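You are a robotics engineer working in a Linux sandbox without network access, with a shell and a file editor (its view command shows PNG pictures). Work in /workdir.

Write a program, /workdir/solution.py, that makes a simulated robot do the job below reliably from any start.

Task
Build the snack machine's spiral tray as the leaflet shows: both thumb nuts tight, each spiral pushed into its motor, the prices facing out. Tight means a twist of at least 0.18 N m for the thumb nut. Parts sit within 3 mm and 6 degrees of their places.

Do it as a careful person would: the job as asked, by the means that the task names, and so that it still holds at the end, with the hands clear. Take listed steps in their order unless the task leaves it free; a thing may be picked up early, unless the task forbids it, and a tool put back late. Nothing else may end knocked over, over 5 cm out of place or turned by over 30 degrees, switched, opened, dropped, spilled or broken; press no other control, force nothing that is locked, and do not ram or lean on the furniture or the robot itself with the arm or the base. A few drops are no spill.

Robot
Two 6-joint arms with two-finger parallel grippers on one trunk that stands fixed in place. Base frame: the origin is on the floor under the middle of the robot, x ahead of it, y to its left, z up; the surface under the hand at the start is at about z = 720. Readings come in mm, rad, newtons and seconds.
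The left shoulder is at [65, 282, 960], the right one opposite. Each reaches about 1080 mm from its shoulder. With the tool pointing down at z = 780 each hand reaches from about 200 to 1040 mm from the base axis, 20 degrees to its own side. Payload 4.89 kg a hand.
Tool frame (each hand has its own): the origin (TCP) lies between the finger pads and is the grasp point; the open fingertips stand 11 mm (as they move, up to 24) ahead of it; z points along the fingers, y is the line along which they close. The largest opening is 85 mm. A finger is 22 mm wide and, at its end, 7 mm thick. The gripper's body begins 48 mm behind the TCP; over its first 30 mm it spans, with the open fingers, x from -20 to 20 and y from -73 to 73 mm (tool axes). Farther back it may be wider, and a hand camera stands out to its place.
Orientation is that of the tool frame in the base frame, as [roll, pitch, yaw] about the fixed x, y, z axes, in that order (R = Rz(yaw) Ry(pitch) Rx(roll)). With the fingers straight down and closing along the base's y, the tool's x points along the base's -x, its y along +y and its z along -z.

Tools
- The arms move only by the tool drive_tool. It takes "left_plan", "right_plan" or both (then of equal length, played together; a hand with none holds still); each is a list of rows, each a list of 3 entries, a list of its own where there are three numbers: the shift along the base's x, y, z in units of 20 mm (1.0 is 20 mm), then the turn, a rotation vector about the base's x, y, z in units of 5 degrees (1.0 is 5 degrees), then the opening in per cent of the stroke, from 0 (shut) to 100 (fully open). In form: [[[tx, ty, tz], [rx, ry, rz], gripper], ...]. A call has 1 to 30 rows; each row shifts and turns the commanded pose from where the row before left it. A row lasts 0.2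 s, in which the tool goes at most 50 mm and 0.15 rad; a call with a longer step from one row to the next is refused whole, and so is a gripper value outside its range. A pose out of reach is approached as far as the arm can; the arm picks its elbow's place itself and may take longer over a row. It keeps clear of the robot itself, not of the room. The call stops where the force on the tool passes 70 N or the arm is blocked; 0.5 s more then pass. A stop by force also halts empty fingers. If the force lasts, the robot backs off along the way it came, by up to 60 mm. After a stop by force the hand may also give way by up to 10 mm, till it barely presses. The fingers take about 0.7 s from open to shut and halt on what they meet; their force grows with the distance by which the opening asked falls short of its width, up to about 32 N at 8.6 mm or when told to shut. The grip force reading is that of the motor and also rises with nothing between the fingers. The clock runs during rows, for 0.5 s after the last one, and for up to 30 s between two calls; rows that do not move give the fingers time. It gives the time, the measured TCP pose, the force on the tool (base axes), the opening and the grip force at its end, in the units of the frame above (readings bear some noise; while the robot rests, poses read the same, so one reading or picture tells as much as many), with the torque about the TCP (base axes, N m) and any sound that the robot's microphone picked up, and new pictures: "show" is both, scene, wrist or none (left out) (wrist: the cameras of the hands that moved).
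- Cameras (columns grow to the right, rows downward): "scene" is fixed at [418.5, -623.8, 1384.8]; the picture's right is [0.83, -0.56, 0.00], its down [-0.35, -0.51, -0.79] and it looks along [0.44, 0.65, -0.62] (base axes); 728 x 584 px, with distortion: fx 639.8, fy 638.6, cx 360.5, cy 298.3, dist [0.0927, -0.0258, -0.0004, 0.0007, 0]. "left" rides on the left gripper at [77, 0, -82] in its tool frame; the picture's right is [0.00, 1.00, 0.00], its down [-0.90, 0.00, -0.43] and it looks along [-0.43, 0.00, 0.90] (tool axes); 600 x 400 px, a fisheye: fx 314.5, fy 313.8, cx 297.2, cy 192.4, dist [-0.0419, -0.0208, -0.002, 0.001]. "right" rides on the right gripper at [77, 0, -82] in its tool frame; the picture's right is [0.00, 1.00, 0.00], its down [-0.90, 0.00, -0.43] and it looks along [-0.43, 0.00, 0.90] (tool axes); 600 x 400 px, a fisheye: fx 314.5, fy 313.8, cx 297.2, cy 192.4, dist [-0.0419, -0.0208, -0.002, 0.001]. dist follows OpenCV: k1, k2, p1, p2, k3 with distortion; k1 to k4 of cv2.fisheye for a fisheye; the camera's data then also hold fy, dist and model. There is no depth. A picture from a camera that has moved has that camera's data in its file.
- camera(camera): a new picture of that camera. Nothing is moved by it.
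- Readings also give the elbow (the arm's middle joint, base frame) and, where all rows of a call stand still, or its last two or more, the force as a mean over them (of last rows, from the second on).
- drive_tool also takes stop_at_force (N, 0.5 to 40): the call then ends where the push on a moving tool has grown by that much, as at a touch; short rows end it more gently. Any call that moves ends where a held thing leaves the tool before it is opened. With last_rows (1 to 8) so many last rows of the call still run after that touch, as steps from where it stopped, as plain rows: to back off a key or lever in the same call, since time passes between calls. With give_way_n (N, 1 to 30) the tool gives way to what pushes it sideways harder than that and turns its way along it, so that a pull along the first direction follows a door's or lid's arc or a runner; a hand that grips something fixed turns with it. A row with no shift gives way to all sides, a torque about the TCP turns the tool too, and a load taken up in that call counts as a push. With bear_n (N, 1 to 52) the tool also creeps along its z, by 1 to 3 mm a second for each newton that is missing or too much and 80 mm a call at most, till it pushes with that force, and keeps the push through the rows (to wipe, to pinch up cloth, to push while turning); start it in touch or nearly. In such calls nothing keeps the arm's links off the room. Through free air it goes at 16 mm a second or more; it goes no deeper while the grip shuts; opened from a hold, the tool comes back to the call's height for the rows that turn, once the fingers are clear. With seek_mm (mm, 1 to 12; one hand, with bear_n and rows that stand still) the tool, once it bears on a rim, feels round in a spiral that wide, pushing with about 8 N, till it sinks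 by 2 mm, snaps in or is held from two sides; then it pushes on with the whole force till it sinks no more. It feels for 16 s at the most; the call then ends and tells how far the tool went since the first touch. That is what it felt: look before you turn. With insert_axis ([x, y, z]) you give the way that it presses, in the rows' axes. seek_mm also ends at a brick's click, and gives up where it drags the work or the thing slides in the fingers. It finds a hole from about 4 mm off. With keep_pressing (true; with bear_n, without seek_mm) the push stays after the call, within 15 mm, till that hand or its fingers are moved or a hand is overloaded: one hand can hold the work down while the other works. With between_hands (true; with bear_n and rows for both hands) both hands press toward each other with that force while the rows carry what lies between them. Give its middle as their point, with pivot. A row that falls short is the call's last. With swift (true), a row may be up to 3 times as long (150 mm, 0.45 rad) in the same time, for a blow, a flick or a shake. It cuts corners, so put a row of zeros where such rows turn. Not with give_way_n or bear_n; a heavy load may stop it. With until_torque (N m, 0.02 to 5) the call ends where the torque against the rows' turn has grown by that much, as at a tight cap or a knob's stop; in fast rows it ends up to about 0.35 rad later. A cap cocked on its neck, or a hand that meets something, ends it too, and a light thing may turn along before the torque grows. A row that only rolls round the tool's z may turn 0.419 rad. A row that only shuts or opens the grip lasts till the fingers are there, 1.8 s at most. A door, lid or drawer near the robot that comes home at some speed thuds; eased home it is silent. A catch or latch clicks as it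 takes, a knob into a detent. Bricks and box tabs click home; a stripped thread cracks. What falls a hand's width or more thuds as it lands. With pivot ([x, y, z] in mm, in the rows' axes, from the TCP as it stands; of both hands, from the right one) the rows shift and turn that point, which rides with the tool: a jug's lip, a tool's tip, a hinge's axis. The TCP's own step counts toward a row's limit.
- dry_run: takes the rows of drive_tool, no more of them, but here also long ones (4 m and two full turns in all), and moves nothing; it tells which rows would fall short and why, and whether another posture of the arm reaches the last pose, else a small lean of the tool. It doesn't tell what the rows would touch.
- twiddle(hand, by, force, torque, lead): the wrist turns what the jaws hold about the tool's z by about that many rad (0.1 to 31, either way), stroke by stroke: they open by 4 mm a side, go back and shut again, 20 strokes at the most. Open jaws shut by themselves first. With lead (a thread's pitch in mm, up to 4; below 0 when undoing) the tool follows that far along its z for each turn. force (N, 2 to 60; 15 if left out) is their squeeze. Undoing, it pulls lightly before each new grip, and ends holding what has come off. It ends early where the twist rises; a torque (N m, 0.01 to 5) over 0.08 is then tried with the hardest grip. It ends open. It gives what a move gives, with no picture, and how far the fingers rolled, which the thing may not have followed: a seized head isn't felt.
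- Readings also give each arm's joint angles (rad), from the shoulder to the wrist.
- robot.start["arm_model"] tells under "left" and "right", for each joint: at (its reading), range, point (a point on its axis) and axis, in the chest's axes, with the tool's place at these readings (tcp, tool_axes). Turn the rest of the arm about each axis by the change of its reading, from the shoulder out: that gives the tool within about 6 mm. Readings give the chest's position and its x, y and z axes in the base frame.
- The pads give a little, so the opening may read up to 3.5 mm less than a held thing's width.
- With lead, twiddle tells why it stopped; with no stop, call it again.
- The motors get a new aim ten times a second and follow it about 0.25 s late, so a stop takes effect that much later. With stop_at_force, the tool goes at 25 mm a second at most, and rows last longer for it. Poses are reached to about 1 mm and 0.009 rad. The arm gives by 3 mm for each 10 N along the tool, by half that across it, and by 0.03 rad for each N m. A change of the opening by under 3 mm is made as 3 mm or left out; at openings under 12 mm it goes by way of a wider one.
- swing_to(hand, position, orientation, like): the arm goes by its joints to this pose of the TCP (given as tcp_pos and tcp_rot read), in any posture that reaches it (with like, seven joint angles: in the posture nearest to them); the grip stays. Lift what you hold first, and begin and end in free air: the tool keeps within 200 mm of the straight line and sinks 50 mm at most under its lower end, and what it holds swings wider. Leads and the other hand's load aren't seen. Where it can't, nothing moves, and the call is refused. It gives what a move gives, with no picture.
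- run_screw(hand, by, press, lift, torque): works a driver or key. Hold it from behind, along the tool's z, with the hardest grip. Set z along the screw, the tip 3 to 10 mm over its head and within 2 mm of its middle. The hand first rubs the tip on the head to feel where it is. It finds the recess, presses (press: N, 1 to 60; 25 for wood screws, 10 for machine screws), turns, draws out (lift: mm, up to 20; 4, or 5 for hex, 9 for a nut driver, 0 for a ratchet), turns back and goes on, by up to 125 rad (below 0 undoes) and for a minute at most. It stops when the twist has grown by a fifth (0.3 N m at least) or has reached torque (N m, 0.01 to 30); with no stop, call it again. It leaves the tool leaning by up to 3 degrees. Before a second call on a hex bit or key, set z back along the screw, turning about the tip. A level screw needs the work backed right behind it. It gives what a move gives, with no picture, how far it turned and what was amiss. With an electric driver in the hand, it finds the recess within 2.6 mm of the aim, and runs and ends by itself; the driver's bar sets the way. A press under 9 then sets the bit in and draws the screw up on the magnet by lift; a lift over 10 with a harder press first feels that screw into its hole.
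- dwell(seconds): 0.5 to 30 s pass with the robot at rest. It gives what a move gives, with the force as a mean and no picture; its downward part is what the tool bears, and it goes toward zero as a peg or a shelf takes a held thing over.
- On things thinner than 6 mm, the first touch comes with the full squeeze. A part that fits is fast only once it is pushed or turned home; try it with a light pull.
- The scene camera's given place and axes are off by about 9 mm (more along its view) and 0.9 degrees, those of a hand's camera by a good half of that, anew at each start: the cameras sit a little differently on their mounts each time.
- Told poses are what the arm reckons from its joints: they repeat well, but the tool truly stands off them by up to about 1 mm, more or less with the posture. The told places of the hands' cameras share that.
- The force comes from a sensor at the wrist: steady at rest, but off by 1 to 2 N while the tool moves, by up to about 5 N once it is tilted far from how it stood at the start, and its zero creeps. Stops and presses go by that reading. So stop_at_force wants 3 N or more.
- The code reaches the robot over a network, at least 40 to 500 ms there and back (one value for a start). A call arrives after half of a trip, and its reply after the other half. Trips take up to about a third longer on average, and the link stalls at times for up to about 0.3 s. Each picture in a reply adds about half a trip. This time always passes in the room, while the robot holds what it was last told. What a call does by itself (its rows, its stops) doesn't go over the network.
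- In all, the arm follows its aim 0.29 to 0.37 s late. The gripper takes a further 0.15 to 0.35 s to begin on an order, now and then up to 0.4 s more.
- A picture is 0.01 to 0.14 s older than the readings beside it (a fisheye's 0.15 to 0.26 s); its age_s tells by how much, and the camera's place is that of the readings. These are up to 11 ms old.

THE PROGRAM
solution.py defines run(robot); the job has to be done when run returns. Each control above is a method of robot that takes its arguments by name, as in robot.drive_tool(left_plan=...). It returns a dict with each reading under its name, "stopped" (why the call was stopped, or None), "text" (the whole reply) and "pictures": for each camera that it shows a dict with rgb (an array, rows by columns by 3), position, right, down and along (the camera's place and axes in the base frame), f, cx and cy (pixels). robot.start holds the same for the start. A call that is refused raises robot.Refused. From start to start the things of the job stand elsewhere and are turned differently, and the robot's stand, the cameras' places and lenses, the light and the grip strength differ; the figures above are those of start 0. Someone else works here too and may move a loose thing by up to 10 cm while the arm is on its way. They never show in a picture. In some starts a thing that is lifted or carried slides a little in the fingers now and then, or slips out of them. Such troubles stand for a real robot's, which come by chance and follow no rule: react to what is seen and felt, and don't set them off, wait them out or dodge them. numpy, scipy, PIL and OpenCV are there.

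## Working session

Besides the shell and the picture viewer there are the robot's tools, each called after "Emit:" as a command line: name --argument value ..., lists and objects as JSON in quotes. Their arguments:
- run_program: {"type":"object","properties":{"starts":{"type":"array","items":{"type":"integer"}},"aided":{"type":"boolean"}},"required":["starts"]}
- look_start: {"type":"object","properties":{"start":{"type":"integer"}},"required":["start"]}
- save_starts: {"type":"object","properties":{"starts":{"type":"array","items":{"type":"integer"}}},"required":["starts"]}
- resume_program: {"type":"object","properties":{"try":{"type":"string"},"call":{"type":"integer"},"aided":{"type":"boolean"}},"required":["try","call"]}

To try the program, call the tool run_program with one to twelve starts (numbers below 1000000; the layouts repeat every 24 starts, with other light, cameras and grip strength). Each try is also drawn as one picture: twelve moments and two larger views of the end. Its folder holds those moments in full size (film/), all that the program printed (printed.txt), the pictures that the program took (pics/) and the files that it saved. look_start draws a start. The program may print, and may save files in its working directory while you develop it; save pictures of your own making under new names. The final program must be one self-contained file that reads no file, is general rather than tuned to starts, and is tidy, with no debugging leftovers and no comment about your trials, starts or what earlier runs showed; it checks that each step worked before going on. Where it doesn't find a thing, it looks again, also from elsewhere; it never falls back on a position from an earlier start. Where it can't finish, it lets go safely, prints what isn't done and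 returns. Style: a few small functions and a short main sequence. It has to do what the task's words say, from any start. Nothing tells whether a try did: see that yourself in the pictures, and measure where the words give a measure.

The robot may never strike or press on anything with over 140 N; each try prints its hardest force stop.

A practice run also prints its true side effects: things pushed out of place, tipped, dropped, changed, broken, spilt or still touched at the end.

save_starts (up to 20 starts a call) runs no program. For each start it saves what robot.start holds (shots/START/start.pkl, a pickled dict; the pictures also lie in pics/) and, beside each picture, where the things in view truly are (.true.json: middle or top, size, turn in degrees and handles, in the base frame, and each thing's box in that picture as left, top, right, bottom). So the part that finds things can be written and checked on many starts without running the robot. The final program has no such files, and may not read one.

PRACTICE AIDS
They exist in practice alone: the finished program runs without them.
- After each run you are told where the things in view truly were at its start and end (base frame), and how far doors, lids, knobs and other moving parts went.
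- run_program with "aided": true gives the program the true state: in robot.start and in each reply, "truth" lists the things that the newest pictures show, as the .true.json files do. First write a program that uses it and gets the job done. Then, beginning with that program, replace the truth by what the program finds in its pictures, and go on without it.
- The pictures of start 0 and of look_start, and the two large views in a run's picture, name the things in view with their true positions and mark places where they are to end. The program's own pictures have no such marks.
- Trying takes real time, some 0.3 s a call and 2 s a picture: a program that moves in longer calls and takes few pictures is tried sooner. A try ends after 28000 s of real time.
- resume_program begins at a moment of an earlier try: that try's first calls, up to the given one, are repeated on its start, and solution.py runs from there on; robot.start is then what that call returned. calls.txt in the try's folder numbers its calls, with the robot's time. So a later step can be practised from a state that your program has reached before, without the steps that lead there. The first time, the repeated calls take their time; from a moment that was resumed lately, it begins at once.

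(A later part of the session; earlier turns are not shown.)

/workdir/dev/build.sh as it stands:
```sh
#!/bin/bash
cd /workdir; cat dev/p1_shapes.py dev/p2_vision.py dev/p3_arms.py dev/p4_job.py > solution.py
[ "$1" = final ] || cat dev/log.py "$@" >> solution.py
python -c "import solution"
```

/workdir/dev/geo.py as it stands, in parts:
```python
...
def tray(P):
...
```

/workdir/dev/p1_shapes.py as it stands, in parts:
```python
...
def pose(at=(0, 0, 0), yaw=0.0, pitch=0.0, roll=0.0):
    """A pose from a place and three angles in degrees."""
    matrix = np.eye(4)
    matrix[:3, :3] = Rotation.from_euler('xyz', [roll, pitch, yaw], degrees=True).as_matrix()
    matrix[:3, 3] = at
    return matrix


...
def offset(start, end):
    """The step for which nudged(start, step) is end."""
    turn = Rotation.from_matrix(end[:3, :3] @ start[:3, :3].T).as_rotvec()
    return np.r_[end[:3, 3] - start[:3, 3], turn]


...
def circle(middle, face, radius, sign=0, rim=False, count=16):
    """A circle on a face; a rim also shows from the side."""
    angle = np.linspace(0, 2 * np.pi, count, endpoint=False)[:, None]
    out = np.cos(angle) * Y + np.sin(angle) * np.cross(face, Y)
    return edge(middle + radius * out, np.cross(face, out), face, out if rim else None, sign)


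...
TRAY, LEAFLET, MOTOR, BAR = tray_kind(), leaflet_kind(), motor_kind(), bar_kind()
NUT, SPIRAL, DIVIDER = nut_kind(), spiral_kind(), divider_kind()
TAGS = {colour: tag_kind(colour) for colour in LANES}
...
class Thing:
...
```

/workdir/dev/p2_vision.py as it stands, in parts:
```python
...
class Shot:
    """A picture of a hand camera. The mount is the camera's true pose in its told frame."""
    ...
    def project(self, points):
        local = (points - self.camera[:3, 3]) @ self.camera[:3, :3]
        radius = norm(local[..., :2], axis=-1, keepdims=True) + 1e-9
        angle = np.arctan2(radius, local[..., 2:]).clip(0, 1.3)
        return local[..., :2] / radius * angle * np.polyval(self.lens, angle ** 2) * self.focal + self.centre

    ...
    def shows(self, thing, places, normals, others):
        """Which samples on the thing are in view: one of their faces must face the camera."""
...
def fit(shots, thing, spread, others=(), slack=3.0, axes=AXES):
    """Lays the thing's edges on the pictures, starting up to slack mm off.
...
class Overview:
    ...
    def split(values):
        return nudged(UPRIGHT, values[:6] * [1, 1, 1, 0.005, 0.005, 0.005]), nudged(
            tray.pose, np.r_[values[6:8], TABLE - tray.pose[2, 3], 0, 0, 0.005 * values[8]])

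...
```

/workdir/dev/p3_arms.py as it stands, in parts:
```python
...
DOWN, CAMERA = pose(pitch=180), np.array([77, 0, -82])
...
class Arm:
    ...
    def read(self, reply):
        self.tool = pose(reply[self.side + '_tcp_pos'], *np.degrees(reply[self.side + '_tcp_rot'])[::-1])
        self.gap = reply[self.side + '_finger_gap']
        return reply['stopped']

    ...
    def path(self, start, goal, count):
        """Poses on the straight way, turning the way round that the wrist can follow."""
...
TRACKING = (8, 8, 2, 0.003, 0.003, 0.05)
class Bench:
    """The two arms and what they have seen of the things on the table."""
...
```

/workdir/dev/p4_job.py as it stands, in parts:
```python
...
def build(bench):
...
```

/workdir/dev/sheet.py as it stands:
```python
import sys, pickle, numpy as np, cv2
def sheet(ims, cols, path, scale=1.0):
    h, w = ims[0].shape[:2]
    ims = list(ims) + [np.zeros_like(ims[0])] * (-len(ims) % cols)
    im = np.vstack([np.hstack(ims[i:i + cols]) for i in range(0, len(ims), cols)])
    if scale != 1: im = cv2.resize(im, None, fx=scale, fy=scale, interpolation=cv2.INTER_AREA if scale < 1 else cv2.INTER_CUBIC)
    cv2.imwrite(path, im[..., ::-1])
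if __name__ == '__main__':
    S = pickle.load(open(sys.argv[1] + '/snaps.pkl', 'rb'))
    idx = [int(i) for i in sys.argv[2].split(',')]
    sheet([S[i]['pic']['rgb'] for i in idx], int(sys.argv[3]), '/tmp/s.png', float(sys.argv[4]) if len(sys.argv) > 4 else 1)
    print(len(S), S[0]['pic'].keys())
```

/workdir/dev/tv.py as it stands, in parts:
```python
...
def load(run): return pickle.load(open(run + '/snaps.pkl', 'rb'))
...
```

```bash
cd /workdir
grep -v '^    ' runs/015_start0/printed.txt | cut -c1-230 | head -130
```

```text
  38 c23 p10 calibrate 9 shots mount [ 4.3 -0.4  5.5  0.1 -0.3 -0.3] res 0.19 
  75 c42 p19 calibrate 8 shots mount [-0.5  2.9  9.1  0.1 -0.8 -0. ] res 0.23 
  75 c42 p19 tray tra 0.70 [-0.1 -0.3  0.2 -0.  -0.1 -0. ] tray[814.7 137.6 720.2] y1.2 up1.00
  75 c42 p19 survey 
  75 c42 p19 === install bar [ 0.  0. 12.]
solution.py:643: RuntimeWarning: invalid value encountered in arcsin
  heading = np.arctan2(centre[1], centre[0]) + self.sign * np.arcsin(134 / np.hypot(*centre[:2]))
 119 c47 p21 examine (bar[604.2 184.8 725.5] y17.7 up1.00, 0.66) moved [-0.2  0.6 -0.8 -0.   0.  -0. ]
 119 c47 p21 plan hop 0.9 left w30 goal[ 0.  0. 12.] y0 tilt 0 at [-0.  -0.  19.9] 
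 129 c50 p22  above 0.67 [ 0.2 -1.   0.  -0.  -0.   0. ]
 131 c51 p22 settle [604.5 183.8 760.9] err [ 0.  -0.1 -0.3 -0.2  0.  -0. ] 
 133 c52 p22 read stopped in row 4 (left hand): the force on the tool changed by as much as was asked; the commanded pose now lies on the row's line, as far along as the tool got  
 133 c52 p22 feel [ -0.   -0.  -15.2] left 8.8 F [-1.  -0.2  1.9] M [ 0. -2.  1.] gap 39.2 
Looking again: something is in the way of the fingers.
 171 c77 p33 tray tra 0.67 [-0.2 -0.9  0.5 -0.1 -0.1  0. ] tray[814.4 136.7 720.5] y1.2 up1.00
 197 c86 p37 survey 
 235 c90 p39 examine (bar[606.1  93.5 725.6] y17.2 up1.00, 0.69) moved [ 0.   0.2 -0.1 -0.   0.  -0. ]
 235 c90 p39 plan hop 0.9 left w30 goal[ 0.  0. 12.] y0 tilt 0 at [-0. -0. 20.] 
 244 c93 p40  above 0.69 [ 0.2 -0.9  0.  -0.  -0.   0. ]
 251 c98 p40 settle [606.3  92.7 761.1] err [-0.2  0.2 -0.3 -0.   0.1  0.2] 
 253 c99 p40 feel [ -0.   -0.  -15.2] left 0.5 F [-0.6  0.   0.5] M [ -2. -10.   3.] gap 38.8 
 254 c100 p40 jaws gap 30.1 F [-0.4 -0.4  0.4] 
 260 c103 p41 sight bar 0.58 [-0.2  0.2 -0.   0.  -0.2  0.1]; bar 0.68 [ 0.6  0.2 -1.1  0.  -0.2  0.1]; ..11..; tra 0.73 [-0.2 -0.   0.5 -0.  -0.1  0. ] 
 262 c105 p42 sight bar 0.71 [-0.6  0.2 -0.   0.   0.1 -0. ]; bar 0.73 [-0.5  0.3 -0.4 -0.   0.4 -0. ]; tra 0.72 [ 0.3  0.1  0.4 -0.  -0.1  0. ] 
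 264 c106 p42 settle [814.  137.  754.8] err [ 0.2 -0.   0.2  0.2  0.1 -0.1] 
 266 c107 p42 read stopped in row 5 (left hand): the force on the tool changed by as much as was asked; the commanded pose now lies on the row's line, as far along as the tool got  
 266 c107 p42 feel [-0.  -0.  -8.2] left 5.3 F [-0.3  0.1 -0.9] M [-14.   0.  -2.] gap 30.1 
 280 c113 p44 tray tra 0.72 [-0.1 -0.1  0.4  0.  -0.  -0. ] tray[814.5 136.8 720.4] y1.2 up1.00
 280 c113 p44 examine (bar[814.5 136.8 732.4] y1.0 up1.00, 0.58) moved [ 0.1  0.   0.   0.   0.  -0.2]
 280 c113 p44 free_shift [-125.2    0.     0. ] 
 283 c115 p45 tray tra 0.81 [ 0.1 -0.   0.   0.   0.  -0. ] tray[814.5 136.7 720. ] y1.2 up1.00
 290 c120 p45 settle [725.1 134.9 778.6] err [-0.4 -0.6 -0.3  0.1 -0.  -0. ] 
 293 c121 p45 feel [ -0.   -0.  -25.7] left 0.1 F [-0.3 -0.3  0.4] M [ 2. -5.  2.] gap 19.6 
 294 c122 p45 jaws gap 10.8 F [-0.5  0.7  0.4] 
 300 c123 p45 feel [-125.2    0.     0. ] left 5.0 F [13.1 -0.2 -0.4] M [  1. -27.  -2.] gap 10.8 
 308 c128 p46 tray tra 0.72 [ 1.5  0.1 -0.   0.1 -0.2  0.1] tray[695.9 136.8 720. ] y1.3 up1.00
 308 c128 p46 === install motor [ 95.  112.5  34. ]
 319 c132 p48 examine (motor[ 599.9 -230.5  747.1] y-156.5 up1.00, 0.59) moved [-0.4 -0.7 -0.4  0.  -0.1  0.2]
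 319 c132 p48 plan hop 0.9 left w28 goal[ 95.  112.5  34. ] y0 tilt 0 at [-0.   0.  25.5] 
 323 c134 p49  above 0.52 [ 0.   0.5  0.  -0.  -0.  -3.2]
 330 c139 p49 settle [ 600.  -230.   804.6] err [ 0.  -0.5  0.2 -0.  -0.2  0. ] 
 333 c140 p49 feel [ -0.   -0.  -32.2] left -0.1 F [-0.8 -0.2  0.2] M [  2. -11.   1.] gap 37.1 
 334 c141 p49 jaws gap 28.0 F [-0.5 -0.1  0.5] 
 343 c144 p50 sight mot 0.45 [ 0.2  0.1 -0.   0.   0.2 -0. ]; mot 0.59 [ 1.1  0.1 -5.4  0.1  0.8 -0. ]; ..11..; tra 0.75 [ 0.3  0.   0.5 -0.1  0.1 -0. ] 
 345 c146 p51 sight mot 0.59 [ 0.4 -0.  -0.   0.   0.1  0. ]; mot 0.60 [ 0.8  0.  -0.3  0.   0.5 -0. ]; ..11..; tra 0.72 [-0.2 -0.2  0.8 -0.2  0.   0.1] 
 352 c151 p51 settle [788.2 253.2 793.1] err [ 0.1  0.7  0.6 -0.1 -0.1 -0.3] 
 354 c152 p51 read stopped in row 4 (left hand): the force on the tool changed by as much as was asked; the commanded pose now lies on the row's line, as far along as the tool got  
 354 c152 p51 feel [ -0.   -0.  -21.6] left 17.4 F [-0.3 -1.4 -2. ] M [-10.  -1.   2.] gap 28.0 
 372 c153 p51 read None the left tool went since the first touch: [-3.4, 0.0, 0.2] 
 372 c153 p51 seek [785.1 252.4 779.6] F [ 2.9 -2.3  9. ] 
 390 c160 p53 tray tra 0.62 [-1.1  0.2 -0.1 -0.1 -0.   0.2] tray[694.8 136.9 719.9] y1.6 up1.00
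 390 c160 p53 examine (motor[787.1 252.2 753.5] y2.6 up1.00, 0.46) moved [ 0.5  0.2 -0.3  0.  -0.   1. ]
 390 c160 p53 === install motor [95.  37.5 34. ]
 407 c165 p55 examine (motor[ 880.5 -302.3  746.8] y53.0 up1.00, 0.52) moved [ 0.2  0.6 -1.3  0.  -0.1 -0.7]
 407 c165 p55 plan hop 1.9 right w28 goal[95.  37.5 34. ] y0 tilt 15 at [ 0.  -3.8 27.6] 
 411 c167 p56  above 0.35 [-0.1  0.5 -0.   0.   0.  -2.5]
 413 c168 p56 settle [ 883.3 -304.3  806.4] err [ 0.1  0.2  0.3 -0.2  0.2  0.1] 
 416 c169 p56 feel [ -0.   -0.  -32.3] left -0.3 F [0.7 0.2 0.6] M [-4.  7.  6.] gap 37.4 
 417 c170 p56 jaws gap 28.0 F [0.4 0.2 0.9] 
 424 c173 p57 sight mot 0.48 [ 1.2  0.6  0.  -0.  -0.1  0. ]; mot 0.53 [ 0.4  0.5  2.1 -0.2 -0.1  0.1]; ..11..; tra 0.73 [ 0.1  1.4  0.3 -0.2  0.1  0.1] 
 426 c175 p58 sight mot 0.56 [ 0.1  0.2  0.   0.  -0.   0. ]; mot 0.50 [-0.7  0.2  0.2 -0.  -2.7 -0. ]; ..11..; tra 0.69 [ 0.3 -0.1  0.4 -0.2 -0.  -0. ] 
 429 c177 p58 settle [788.4 173.5 797.3] err [ 0.2 -0.1 -0.1  0.1 -0.1 -0. ] 
 432 c178 p58 read stopped in row 11 (right hand): the force on the tool changed by as much as was asked; the commanded pose now lies on the row's line, as far along as the tool got  
 432 c178 p58 feel [ -0.   -0.  -20.9] left 6.2 F [0.1 0.8 1.5] M [1. 9. 2.] gap 28.0 
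 452 c185 p60 tray tra 0.58 [-0.6 -1.4 -0.1 -0.1  0.   0. ] tray[694.6 136.8 719.9] y1.6 up1.00
 452 c185 p60 examine (motor[789.  176.8 753.4] y2.3 up1.00, 0.47) moved [ 0.5 -0.3 -0.3  0.  -0.   0.7]
 452 c185 p60 === install motor [ 95.  -37.5  34. ]
 472 c191 p62 examine (motor[ 999.5 -279.4  747.5] y-51.2 up1.00, 0.61) moved [-0.   0.9 -0.5 -0.   0.  -1.3]
 472 c191 p62 plan hop 1.2 right w28 goal[ 95.  -37.5  34. ] y0 tilt 15 at [ 0.  -3.8 27.6] 
 479 c193 p63  above 0.39 [-0.5 -1.5  0.   0.  -0.  -0. ]
 486 c198 p63 settle [ 996.2 -283.2  807. ] err [-0.4  0.8  0.1 -0.2  0.  -0.3] 
 488 c199 p63 feel [ -0.   -0.  -32.1] left -0.1 F [-0.1  0.5  0.9] M [-11.   0.  -3.] gap 36.8 
 490 c200 p63 jaws gap 28.0 F [0.2 0.3 1.3] 
 497 c203 p64 sight mot 0.45 [-0.3  0.3  0.   0.  -0.1  0.1]; mot 0.59 [ 1.4 -0.3 -3.  -0.2  1.8  0.2]; ..11..; tra 0.71 [ 0.4  1.1  0.3  0.  -0.1 -0. ] 
 499 c205 p65 sight mot 0.56 [ 0.2  0.2 -0.   0.   0.2  0. ]; mot 0.57 [ 0.3  0.2 -0.2  0.   0.4  0.1]; ..11..; tra 0.64 [-0.4 -0.1  0.5 -0.1 -0.2  0. ] 
 503 c208 p65 settle [790.4 101.  795.7] err [-0.1  0.1 -0.3  0.3  0.1  0. ] 
 505 c209 p65 read stopped in row 4 (right hand): the force on the tool changed by as much as was asked; the commanded pose now lies on the row's line, as far along as the tool got  
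 505 c209 p65 feel [ -0.   -0.  -20.7] left 19.1 F [0.5 0.4 1.6] M [-6.  8.  3.] gap 28.0 
 511 c210 p65 read stopped in row 2 (right hand): it sank and bears again, or is held from two sides; the commanded pose is now the measured one the right tool went since the first touch: [0.7, -2.8, -12.4] 
 511 c210 p65 seek [790.9  98.  781.3] F [1.1 1.1 2.4] 
 525 c216 p67 tray tra 0.58 [-0.   0.1 -0.4 -0.   0.1  0. ] tray[694.6 138.  719.6] y1.7 up1.00
 525 c216 p67 examine (motor[791.2 103.6 752.9] y2.5 up1.00, 0.44) moved [ 0.5  0.4 -0.6  0.  -0.1  0.8]
 525 c216 p67 === install motor [  95.  -112.5   34. ]
 532 c220 p69 examine (motor[ 744.9 -338.6  747.1] y116.3 up1.00, 0.58) moved [ 0.1  0.1 -0.5  0.  -0.1  0.6]
 532 c220 p69 plan hop 0.9 right w28 goal[  95.  -112.5   34. ] y0 tilt 0 at [-0.  -0.1 25.6] 
 535 c222 p70  above 0.49 [-0.7  0.1  0.  -0.  -0.   1.5]
 542 c227 p70 settle [ 744.2 -338.5  804.6] err [ 0.  -0.3 -0.3  0.1 -0.1  0.1] 
 544 c228 p70 feel [ -0.   -0.  -31.7] left 0.3 F [-0.6  0.5  0. ] M [-9. -6.  2.] gap 36.8 
 546 c229 p70 jaws gap 28.0 F [0.1 0.8 0.3] 
 553 c232 p71 sight mot 0.49 [ 0.9  0.3  0.  -0.  -0.2  0. ]; mot 0.53 [ 0.4  0.4 -0.8 -0.1  2.2  0.1]; ..11..; tra 0.67 [ 0.6  0.3 -0.   0.   0.1 -0. ] 
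 556 c234 p72 sight mot 0.47 [ 0.1  0.1 -0.  -0.  -0.   0. ]; mot 0.61 [ 1.5  0.4 -1.4  0.1  2.4  0.2]; ..11..; tra 0.60 [0.5 0.2 0.6 0.2 0.1 0. ] 
 562 c239 p72 settle [793.1  26.2 793.3] err [-0.4 -0.5  0.3  0.2 -0.   0.1] 
 564 c240 p72 read stopped in row 4 (right hand): the force on the tool changed by as much as was asked; the commanded pose now lies on the row's line, as far along as the tool got  
 564 c240 p72 feel [ -0.   -0.  -21.3] left 20.6 F [ 0.3  0.5 -0.1] M [-6.  2.  0.] gap 28.0 
 569 c241 p72 read stopped in row 2 (right hand): it sank and bears again, or is held from two sides; the commanded pose is now the measured one the right tool went since the first touch: [-0.1, 1.2, -13.6] 
 569 c241 p72 seek [793.1  27.5 779.1] F [0.4 1.  1.4] 
 580 c247 p74 tray tra 0.51 [ 0.9 -0.5  0.5  0.2  0.6  0.2]; tra 0.51 [ 0.9 -0.5  0.4  0.2  0.6  0.2]; tra 0.51 [0.8 0.5 0.5 0.2 0.6 0.2]; tra 0.50 [0.7 0.6 0.4 0.2 0.6 0.3] tray[695.7 138.5 720.6] y1.6 up1.00
Looking again: the tray is not where it was.
 618 c270 p85 tray tra 0.65 [-0.6 -1.3  1.   0.  -0.3 -0.1] tray[695.1 137.2 721. ] y1.6 up1.00
 636 c278 p89 survey 
 684 c283 p91 tray tra 0.52 [ 1.9 -0.1  0.4 -0.3  0.4  0.1]; tra 0.43 [ 0.4  0.7 -1.1 -0.   0.8  0.2] tray[695.1 137.2 721. ] y1.6 up1.00
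Looking again: the tray is not where it was.
 724 c306 p102 tray tra 0.67 [ 0.1  0.1  0.7 -0.  -0.4  0. ] tray[695.1 137.3 720.7] y1.6 up1.00
 739 c314 p106 survey 
 780 c318 p108 tray tra 0.51 [1.5 0.7 0.5 0.1 0.6 0.2]; tra 0.50 [1.2 0.8 0.3 0.2 0.6 0.2]; tra 0.51 [1.6 0.  0.5 0.1 0.6 0.4]; tra 0.49 [1.3 0.1 0.2 0.2 0.6 0.4] tray[695.1 137.3 720.7] y1.6 up1.00
Looking again: the tray is not where it was.
 818 c341 p119 tray tra 0.62 [-0.2 -0.2  0.4 -0.  -0.3 -0. ] tray[695.  137.  720.4] y1.6 up1.00
 837 c349 p123 survey 
 884 c354 p125 tray tra 0.51 [ 1.9  0.   0.7 -0.3  0.4  0.1]; tra 0.42 [ 0.3  1.  -1.3 -0.1  0.9  0.2] tray[695.  137.  720.4] y1.6 up1.00
Looking again: the tray is not where it was.
 925 c377 p136 tray tra 0.65 [-0.1  0.3  0.6  0.1 -0.2  0. ] tray[694.9 137.3 720.6] y1.6 up1.00
 940 c385 p140 survey 
 981 c389 p142 tray tra 0.50 [1.9 0.8 0.5 0.1 0.6 0.2]; tra 0.48 [1.5 1.  0.2 0.2 0.6 0.2] tray[694.9 137.3 720.6] y1.6 up1.00
Looking again: the tray is not where it was.
1022 c412 p153 tray tra 0.66 [ 0.3 -0.1  1.2 -0.  -0.2 -0. ] tray[695.2 137.2 721.2] y1.6 up1.00
1039 c420 p157 survey 
1087 c425 p159 tray tra 0.51 [ 1.7 -0.1  0.7 -0.3  0.4  0.1]; tra 0.42 [ 0.5  0.4 -0.5 -0.1  0.6  0.1] tray[695.2 137.2 721.2] y1.6 up1.00
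Looking again: the tray is not where it was.
1128 c448 p170 tray tra 0.60 [-0.1  0.2  1.  -0.1 -0.2  0. ] tray[695.1 137.4 721. ] y1.6 up1.00
1143 c456 p174 survey 
1184 c460 p176 tray tra 0.52 [1.4 0.6 0.8 0.  0.5 0.2]; tra 0.51 [1.2 0.8 0.6 0.1 0.5 0.2] tray[695.1 137.4 721. ] y1.6 up1.00
Looking again: the tray is not where it was.
1225 c483 p187 tray tra 0.65 [-0.2  0.   0.8  0.  -0.3 -0. ] tray[694.9 137.4 720.8] y1.6 up1.00
1244 c491 p191 survey 
1291 c496 p193 tray tra 0.51 [ 2.  -0.4  0.5 -0.3  0.4  0.1]; tra 0.44 [ 0.3  0.7 -1.4 -0.1  0.9  0.2] tray[694.9 137.4 720.8] y1.6 up1.00
Looking again: the tray is not where it was.
1332 c519 p204 tray tra 0.66 [ 0.1 -0.1  1.   0.  -0.3 -0. ] tray[695.  137.3 721. ] y1.6 up1.00
1346 c527 p208 survey 
1388 c531 p210 tray tra 0.51 [1.6 0.8 0.5 0.2 0.5 0.2]; tra 0.49 [1.2 0.9 0.3 0.3 0.6 0.1] tray[695.  137.3 721. ] y1.6 up1.00
Looking again: the tray is not where it was.
```

```bash
cd /workdir && cat > dev/rv.py <<'E'
import sys, glob, pickle, json, time, os, copy
sys.path.insert(0, 'dev')
exec(''.join(open('dev/%s.py' % f).read() for f in ('p1_shapes', 'p2_vision', 'p3_arms', 'p4_job')))
from sheet import sheet
np.set_printoptions(precision=2, suppress=True, linewidth=170)
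KINDS = {k.name: k for k in [TRAY, LEAFLET, MOTOR, BAR, NUT, SPIRAL, DIVIDER, *TAGS.values()]}
def yawof(T): return np.degrees(np.arctan2(T[1, 0], T[0, 0]))
def show(t): return '%s %s yaw %.1f up %s' % (t.kind.name, t.pose[:3, 3], yawof(t.pose), t.pose[2, :3])
def deg(o): return o * [1, 1, 1, 57.3, 57.3, 57.3]
class Run:
    def __init__(s, d):
        s.d = d if '/' in d else glob.glob('runs/' + d + '*')[0]; s.S = pickle.load(open(s.d + '/shots.pkl', 'rb'))
        s.files = sorted((f for f in glob.glob(s.d + '/pics/*.png') if not os.path.basename(f).startswith('000')), key=lambda f: int(os.path.basename(f).split('_')[0]))[-len(s.S):]
        s.states = sorted(glob.glob(s.d + '/state*.pkl')); s.mounts = pickle.load(open(s.states[-1], 'rb'))['mounts']
    def shot(s, p):
        c, cam, told, tool, gap, side = s.S[p - 1]; f = s.files[p - 1]; J = json.load(open(f[:-3] + 'json'))
        J['rgb'] = cv2.imread(f)[..., ::-1].copy(); sh = Shot(J, tool, gap, s.mounts[side == 'right']); sh.raw, sh.side, sh.gap, sh.J = J['rgb'], side, gap, J
        return sh
    def bench(s, n):
        st = pickle.load(open(s.d + '/state%02d.pkl' % n, 'rb'))
        class R: start = pickle.load(open('shots/0/start.pkl', 'rb'))
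        b = Bench(R); b.tray, b.leaflet, b.racks = Thing(TRAY, st['tray']), Thing(LEAFLET, st['leaflet']), st['racks']
        b.loose = [Thing(KINDS[k], T) for k, T in st['loose']]; b.fitted = [Thing(KINDS[k], T) for k, T in st['fitted']]
        return b
def draw(shot, things, k=1.5, others=()):
    im = cv2.resize(shot.raw, None, fx=k, fy=k, interpolation=cv2.INTER_CUBIC)
    for t in things:
        e = t.kind.edges; P = shot.shows(t, e[:, :3], e[:, 6:12], [o for o in things + list(others) if o is not t])[1]
        for q in (shot.project(P) + .5) * k - .5: cv2.circle(im, tuple(np.round(q * 16).astype(int)), 12, (255, 0, 255), -1, cv2.LINE_AA, 4)
    return im
def crop(shot, things, at, r=60, k=3, others=()):
    return cv2.getRectSubPix(draw(shot, things, k, others), (int(2 * r * k), int(2 * r * k)), tuple((shot.project(np.array(at, float)[None])[0] + .5) * k - .5))
E
ls runs/015_start0 runs/015_start0/pics | head -20 | tr '\n' ' '; cat runs/015_start0/pics/00[1-9]*.json | head -c 700; python - <<'E'
exec(open('dev/rv.py').read())
r=Run('015'); b=r.bench(3); ims=[]
for p in (51,72):
    s=r.shot(p); held=inv(pose((0,0,25.5),90)@DOWN)
    m=Thing(MOTOR,s.tool@held)
    if (m.pose[:3,0]@X)<0: m.pose=m.pose@pose(yaw=180)
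    t,sh=fit([s],b.tray,TRACKING,[m]); ims.append(draw(s,[m,t],1.5))
for p in (73,74):
    s=r.shot(p); t,sh=fit([s],b.tray,TRACKING,b.fitted); print(sh,deg(offset(b.tray.pose,t.pose)),s.tool[:3,2],s.tool[:3,3],s.J.get('age_s')); ims.append(draw(s,[t],1.5,b.fitted))
sheet(ims,2,'/tmp/s.png')
E
```

```text
runs/015_start0: calls.txt film film.png pics printed.txt shots.pkl solution.py state00.pkl state01.pkl state02.pkl state03.pkl  runs/015_start0/pics: 000_left.json 000_left.png 000_right.json 000_right.png 000_scene.json 000_scene.png {"position": [563.4, 200.2, 1065.8], "right": [-0.0008, 1.0, -0.0004], "down": [0.9016, 0.0008, 0.4324], "along": [0.4324, -0.0001, -0.9016], "f": 314.5, "cx": 297.2, "cy": 192.4, "fy": 313.8, "dist": [-0.0419, -0.0208, -0.002, 0.001], "model": "fisheye", "age_s": 0.251}{"position": [703.0, 170.5, 1066.2], "right": [-0.0012, 1.0, 0.0009], "down": [0.9033, 0.0007, 0.429], "along": [0.4289, 0.0014, -0.9033], "f": 314.5, "cx": 297.2, "cy": 192.4, "fy": 313.8, "dist": [-0.0419, -0.0208, -0.002, 0.001], "model": "fisheye", "age_s": 0.262}{"position": [563.6, 400.5, 1066.1], "right": [0.0002, 1.0, -0.0036], "down": [0.902, 0.0013, 0.4318], "along": [0.4319, -0.0033, -0.902], "f": 314.5, "cx": 297.0.5183609349597481 [ 2.85  0.4   0.77  0.13  0.28 -0.04] [-0. -0. -1.] [872.4 -22.8 855.1] 0.218
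0.5814705797744482 [ 1.68 -0.73  1.71 -0.39  0.17  0.12] [ 0. -0. -1.] [783.8  22.5 855.4] 0.234
```

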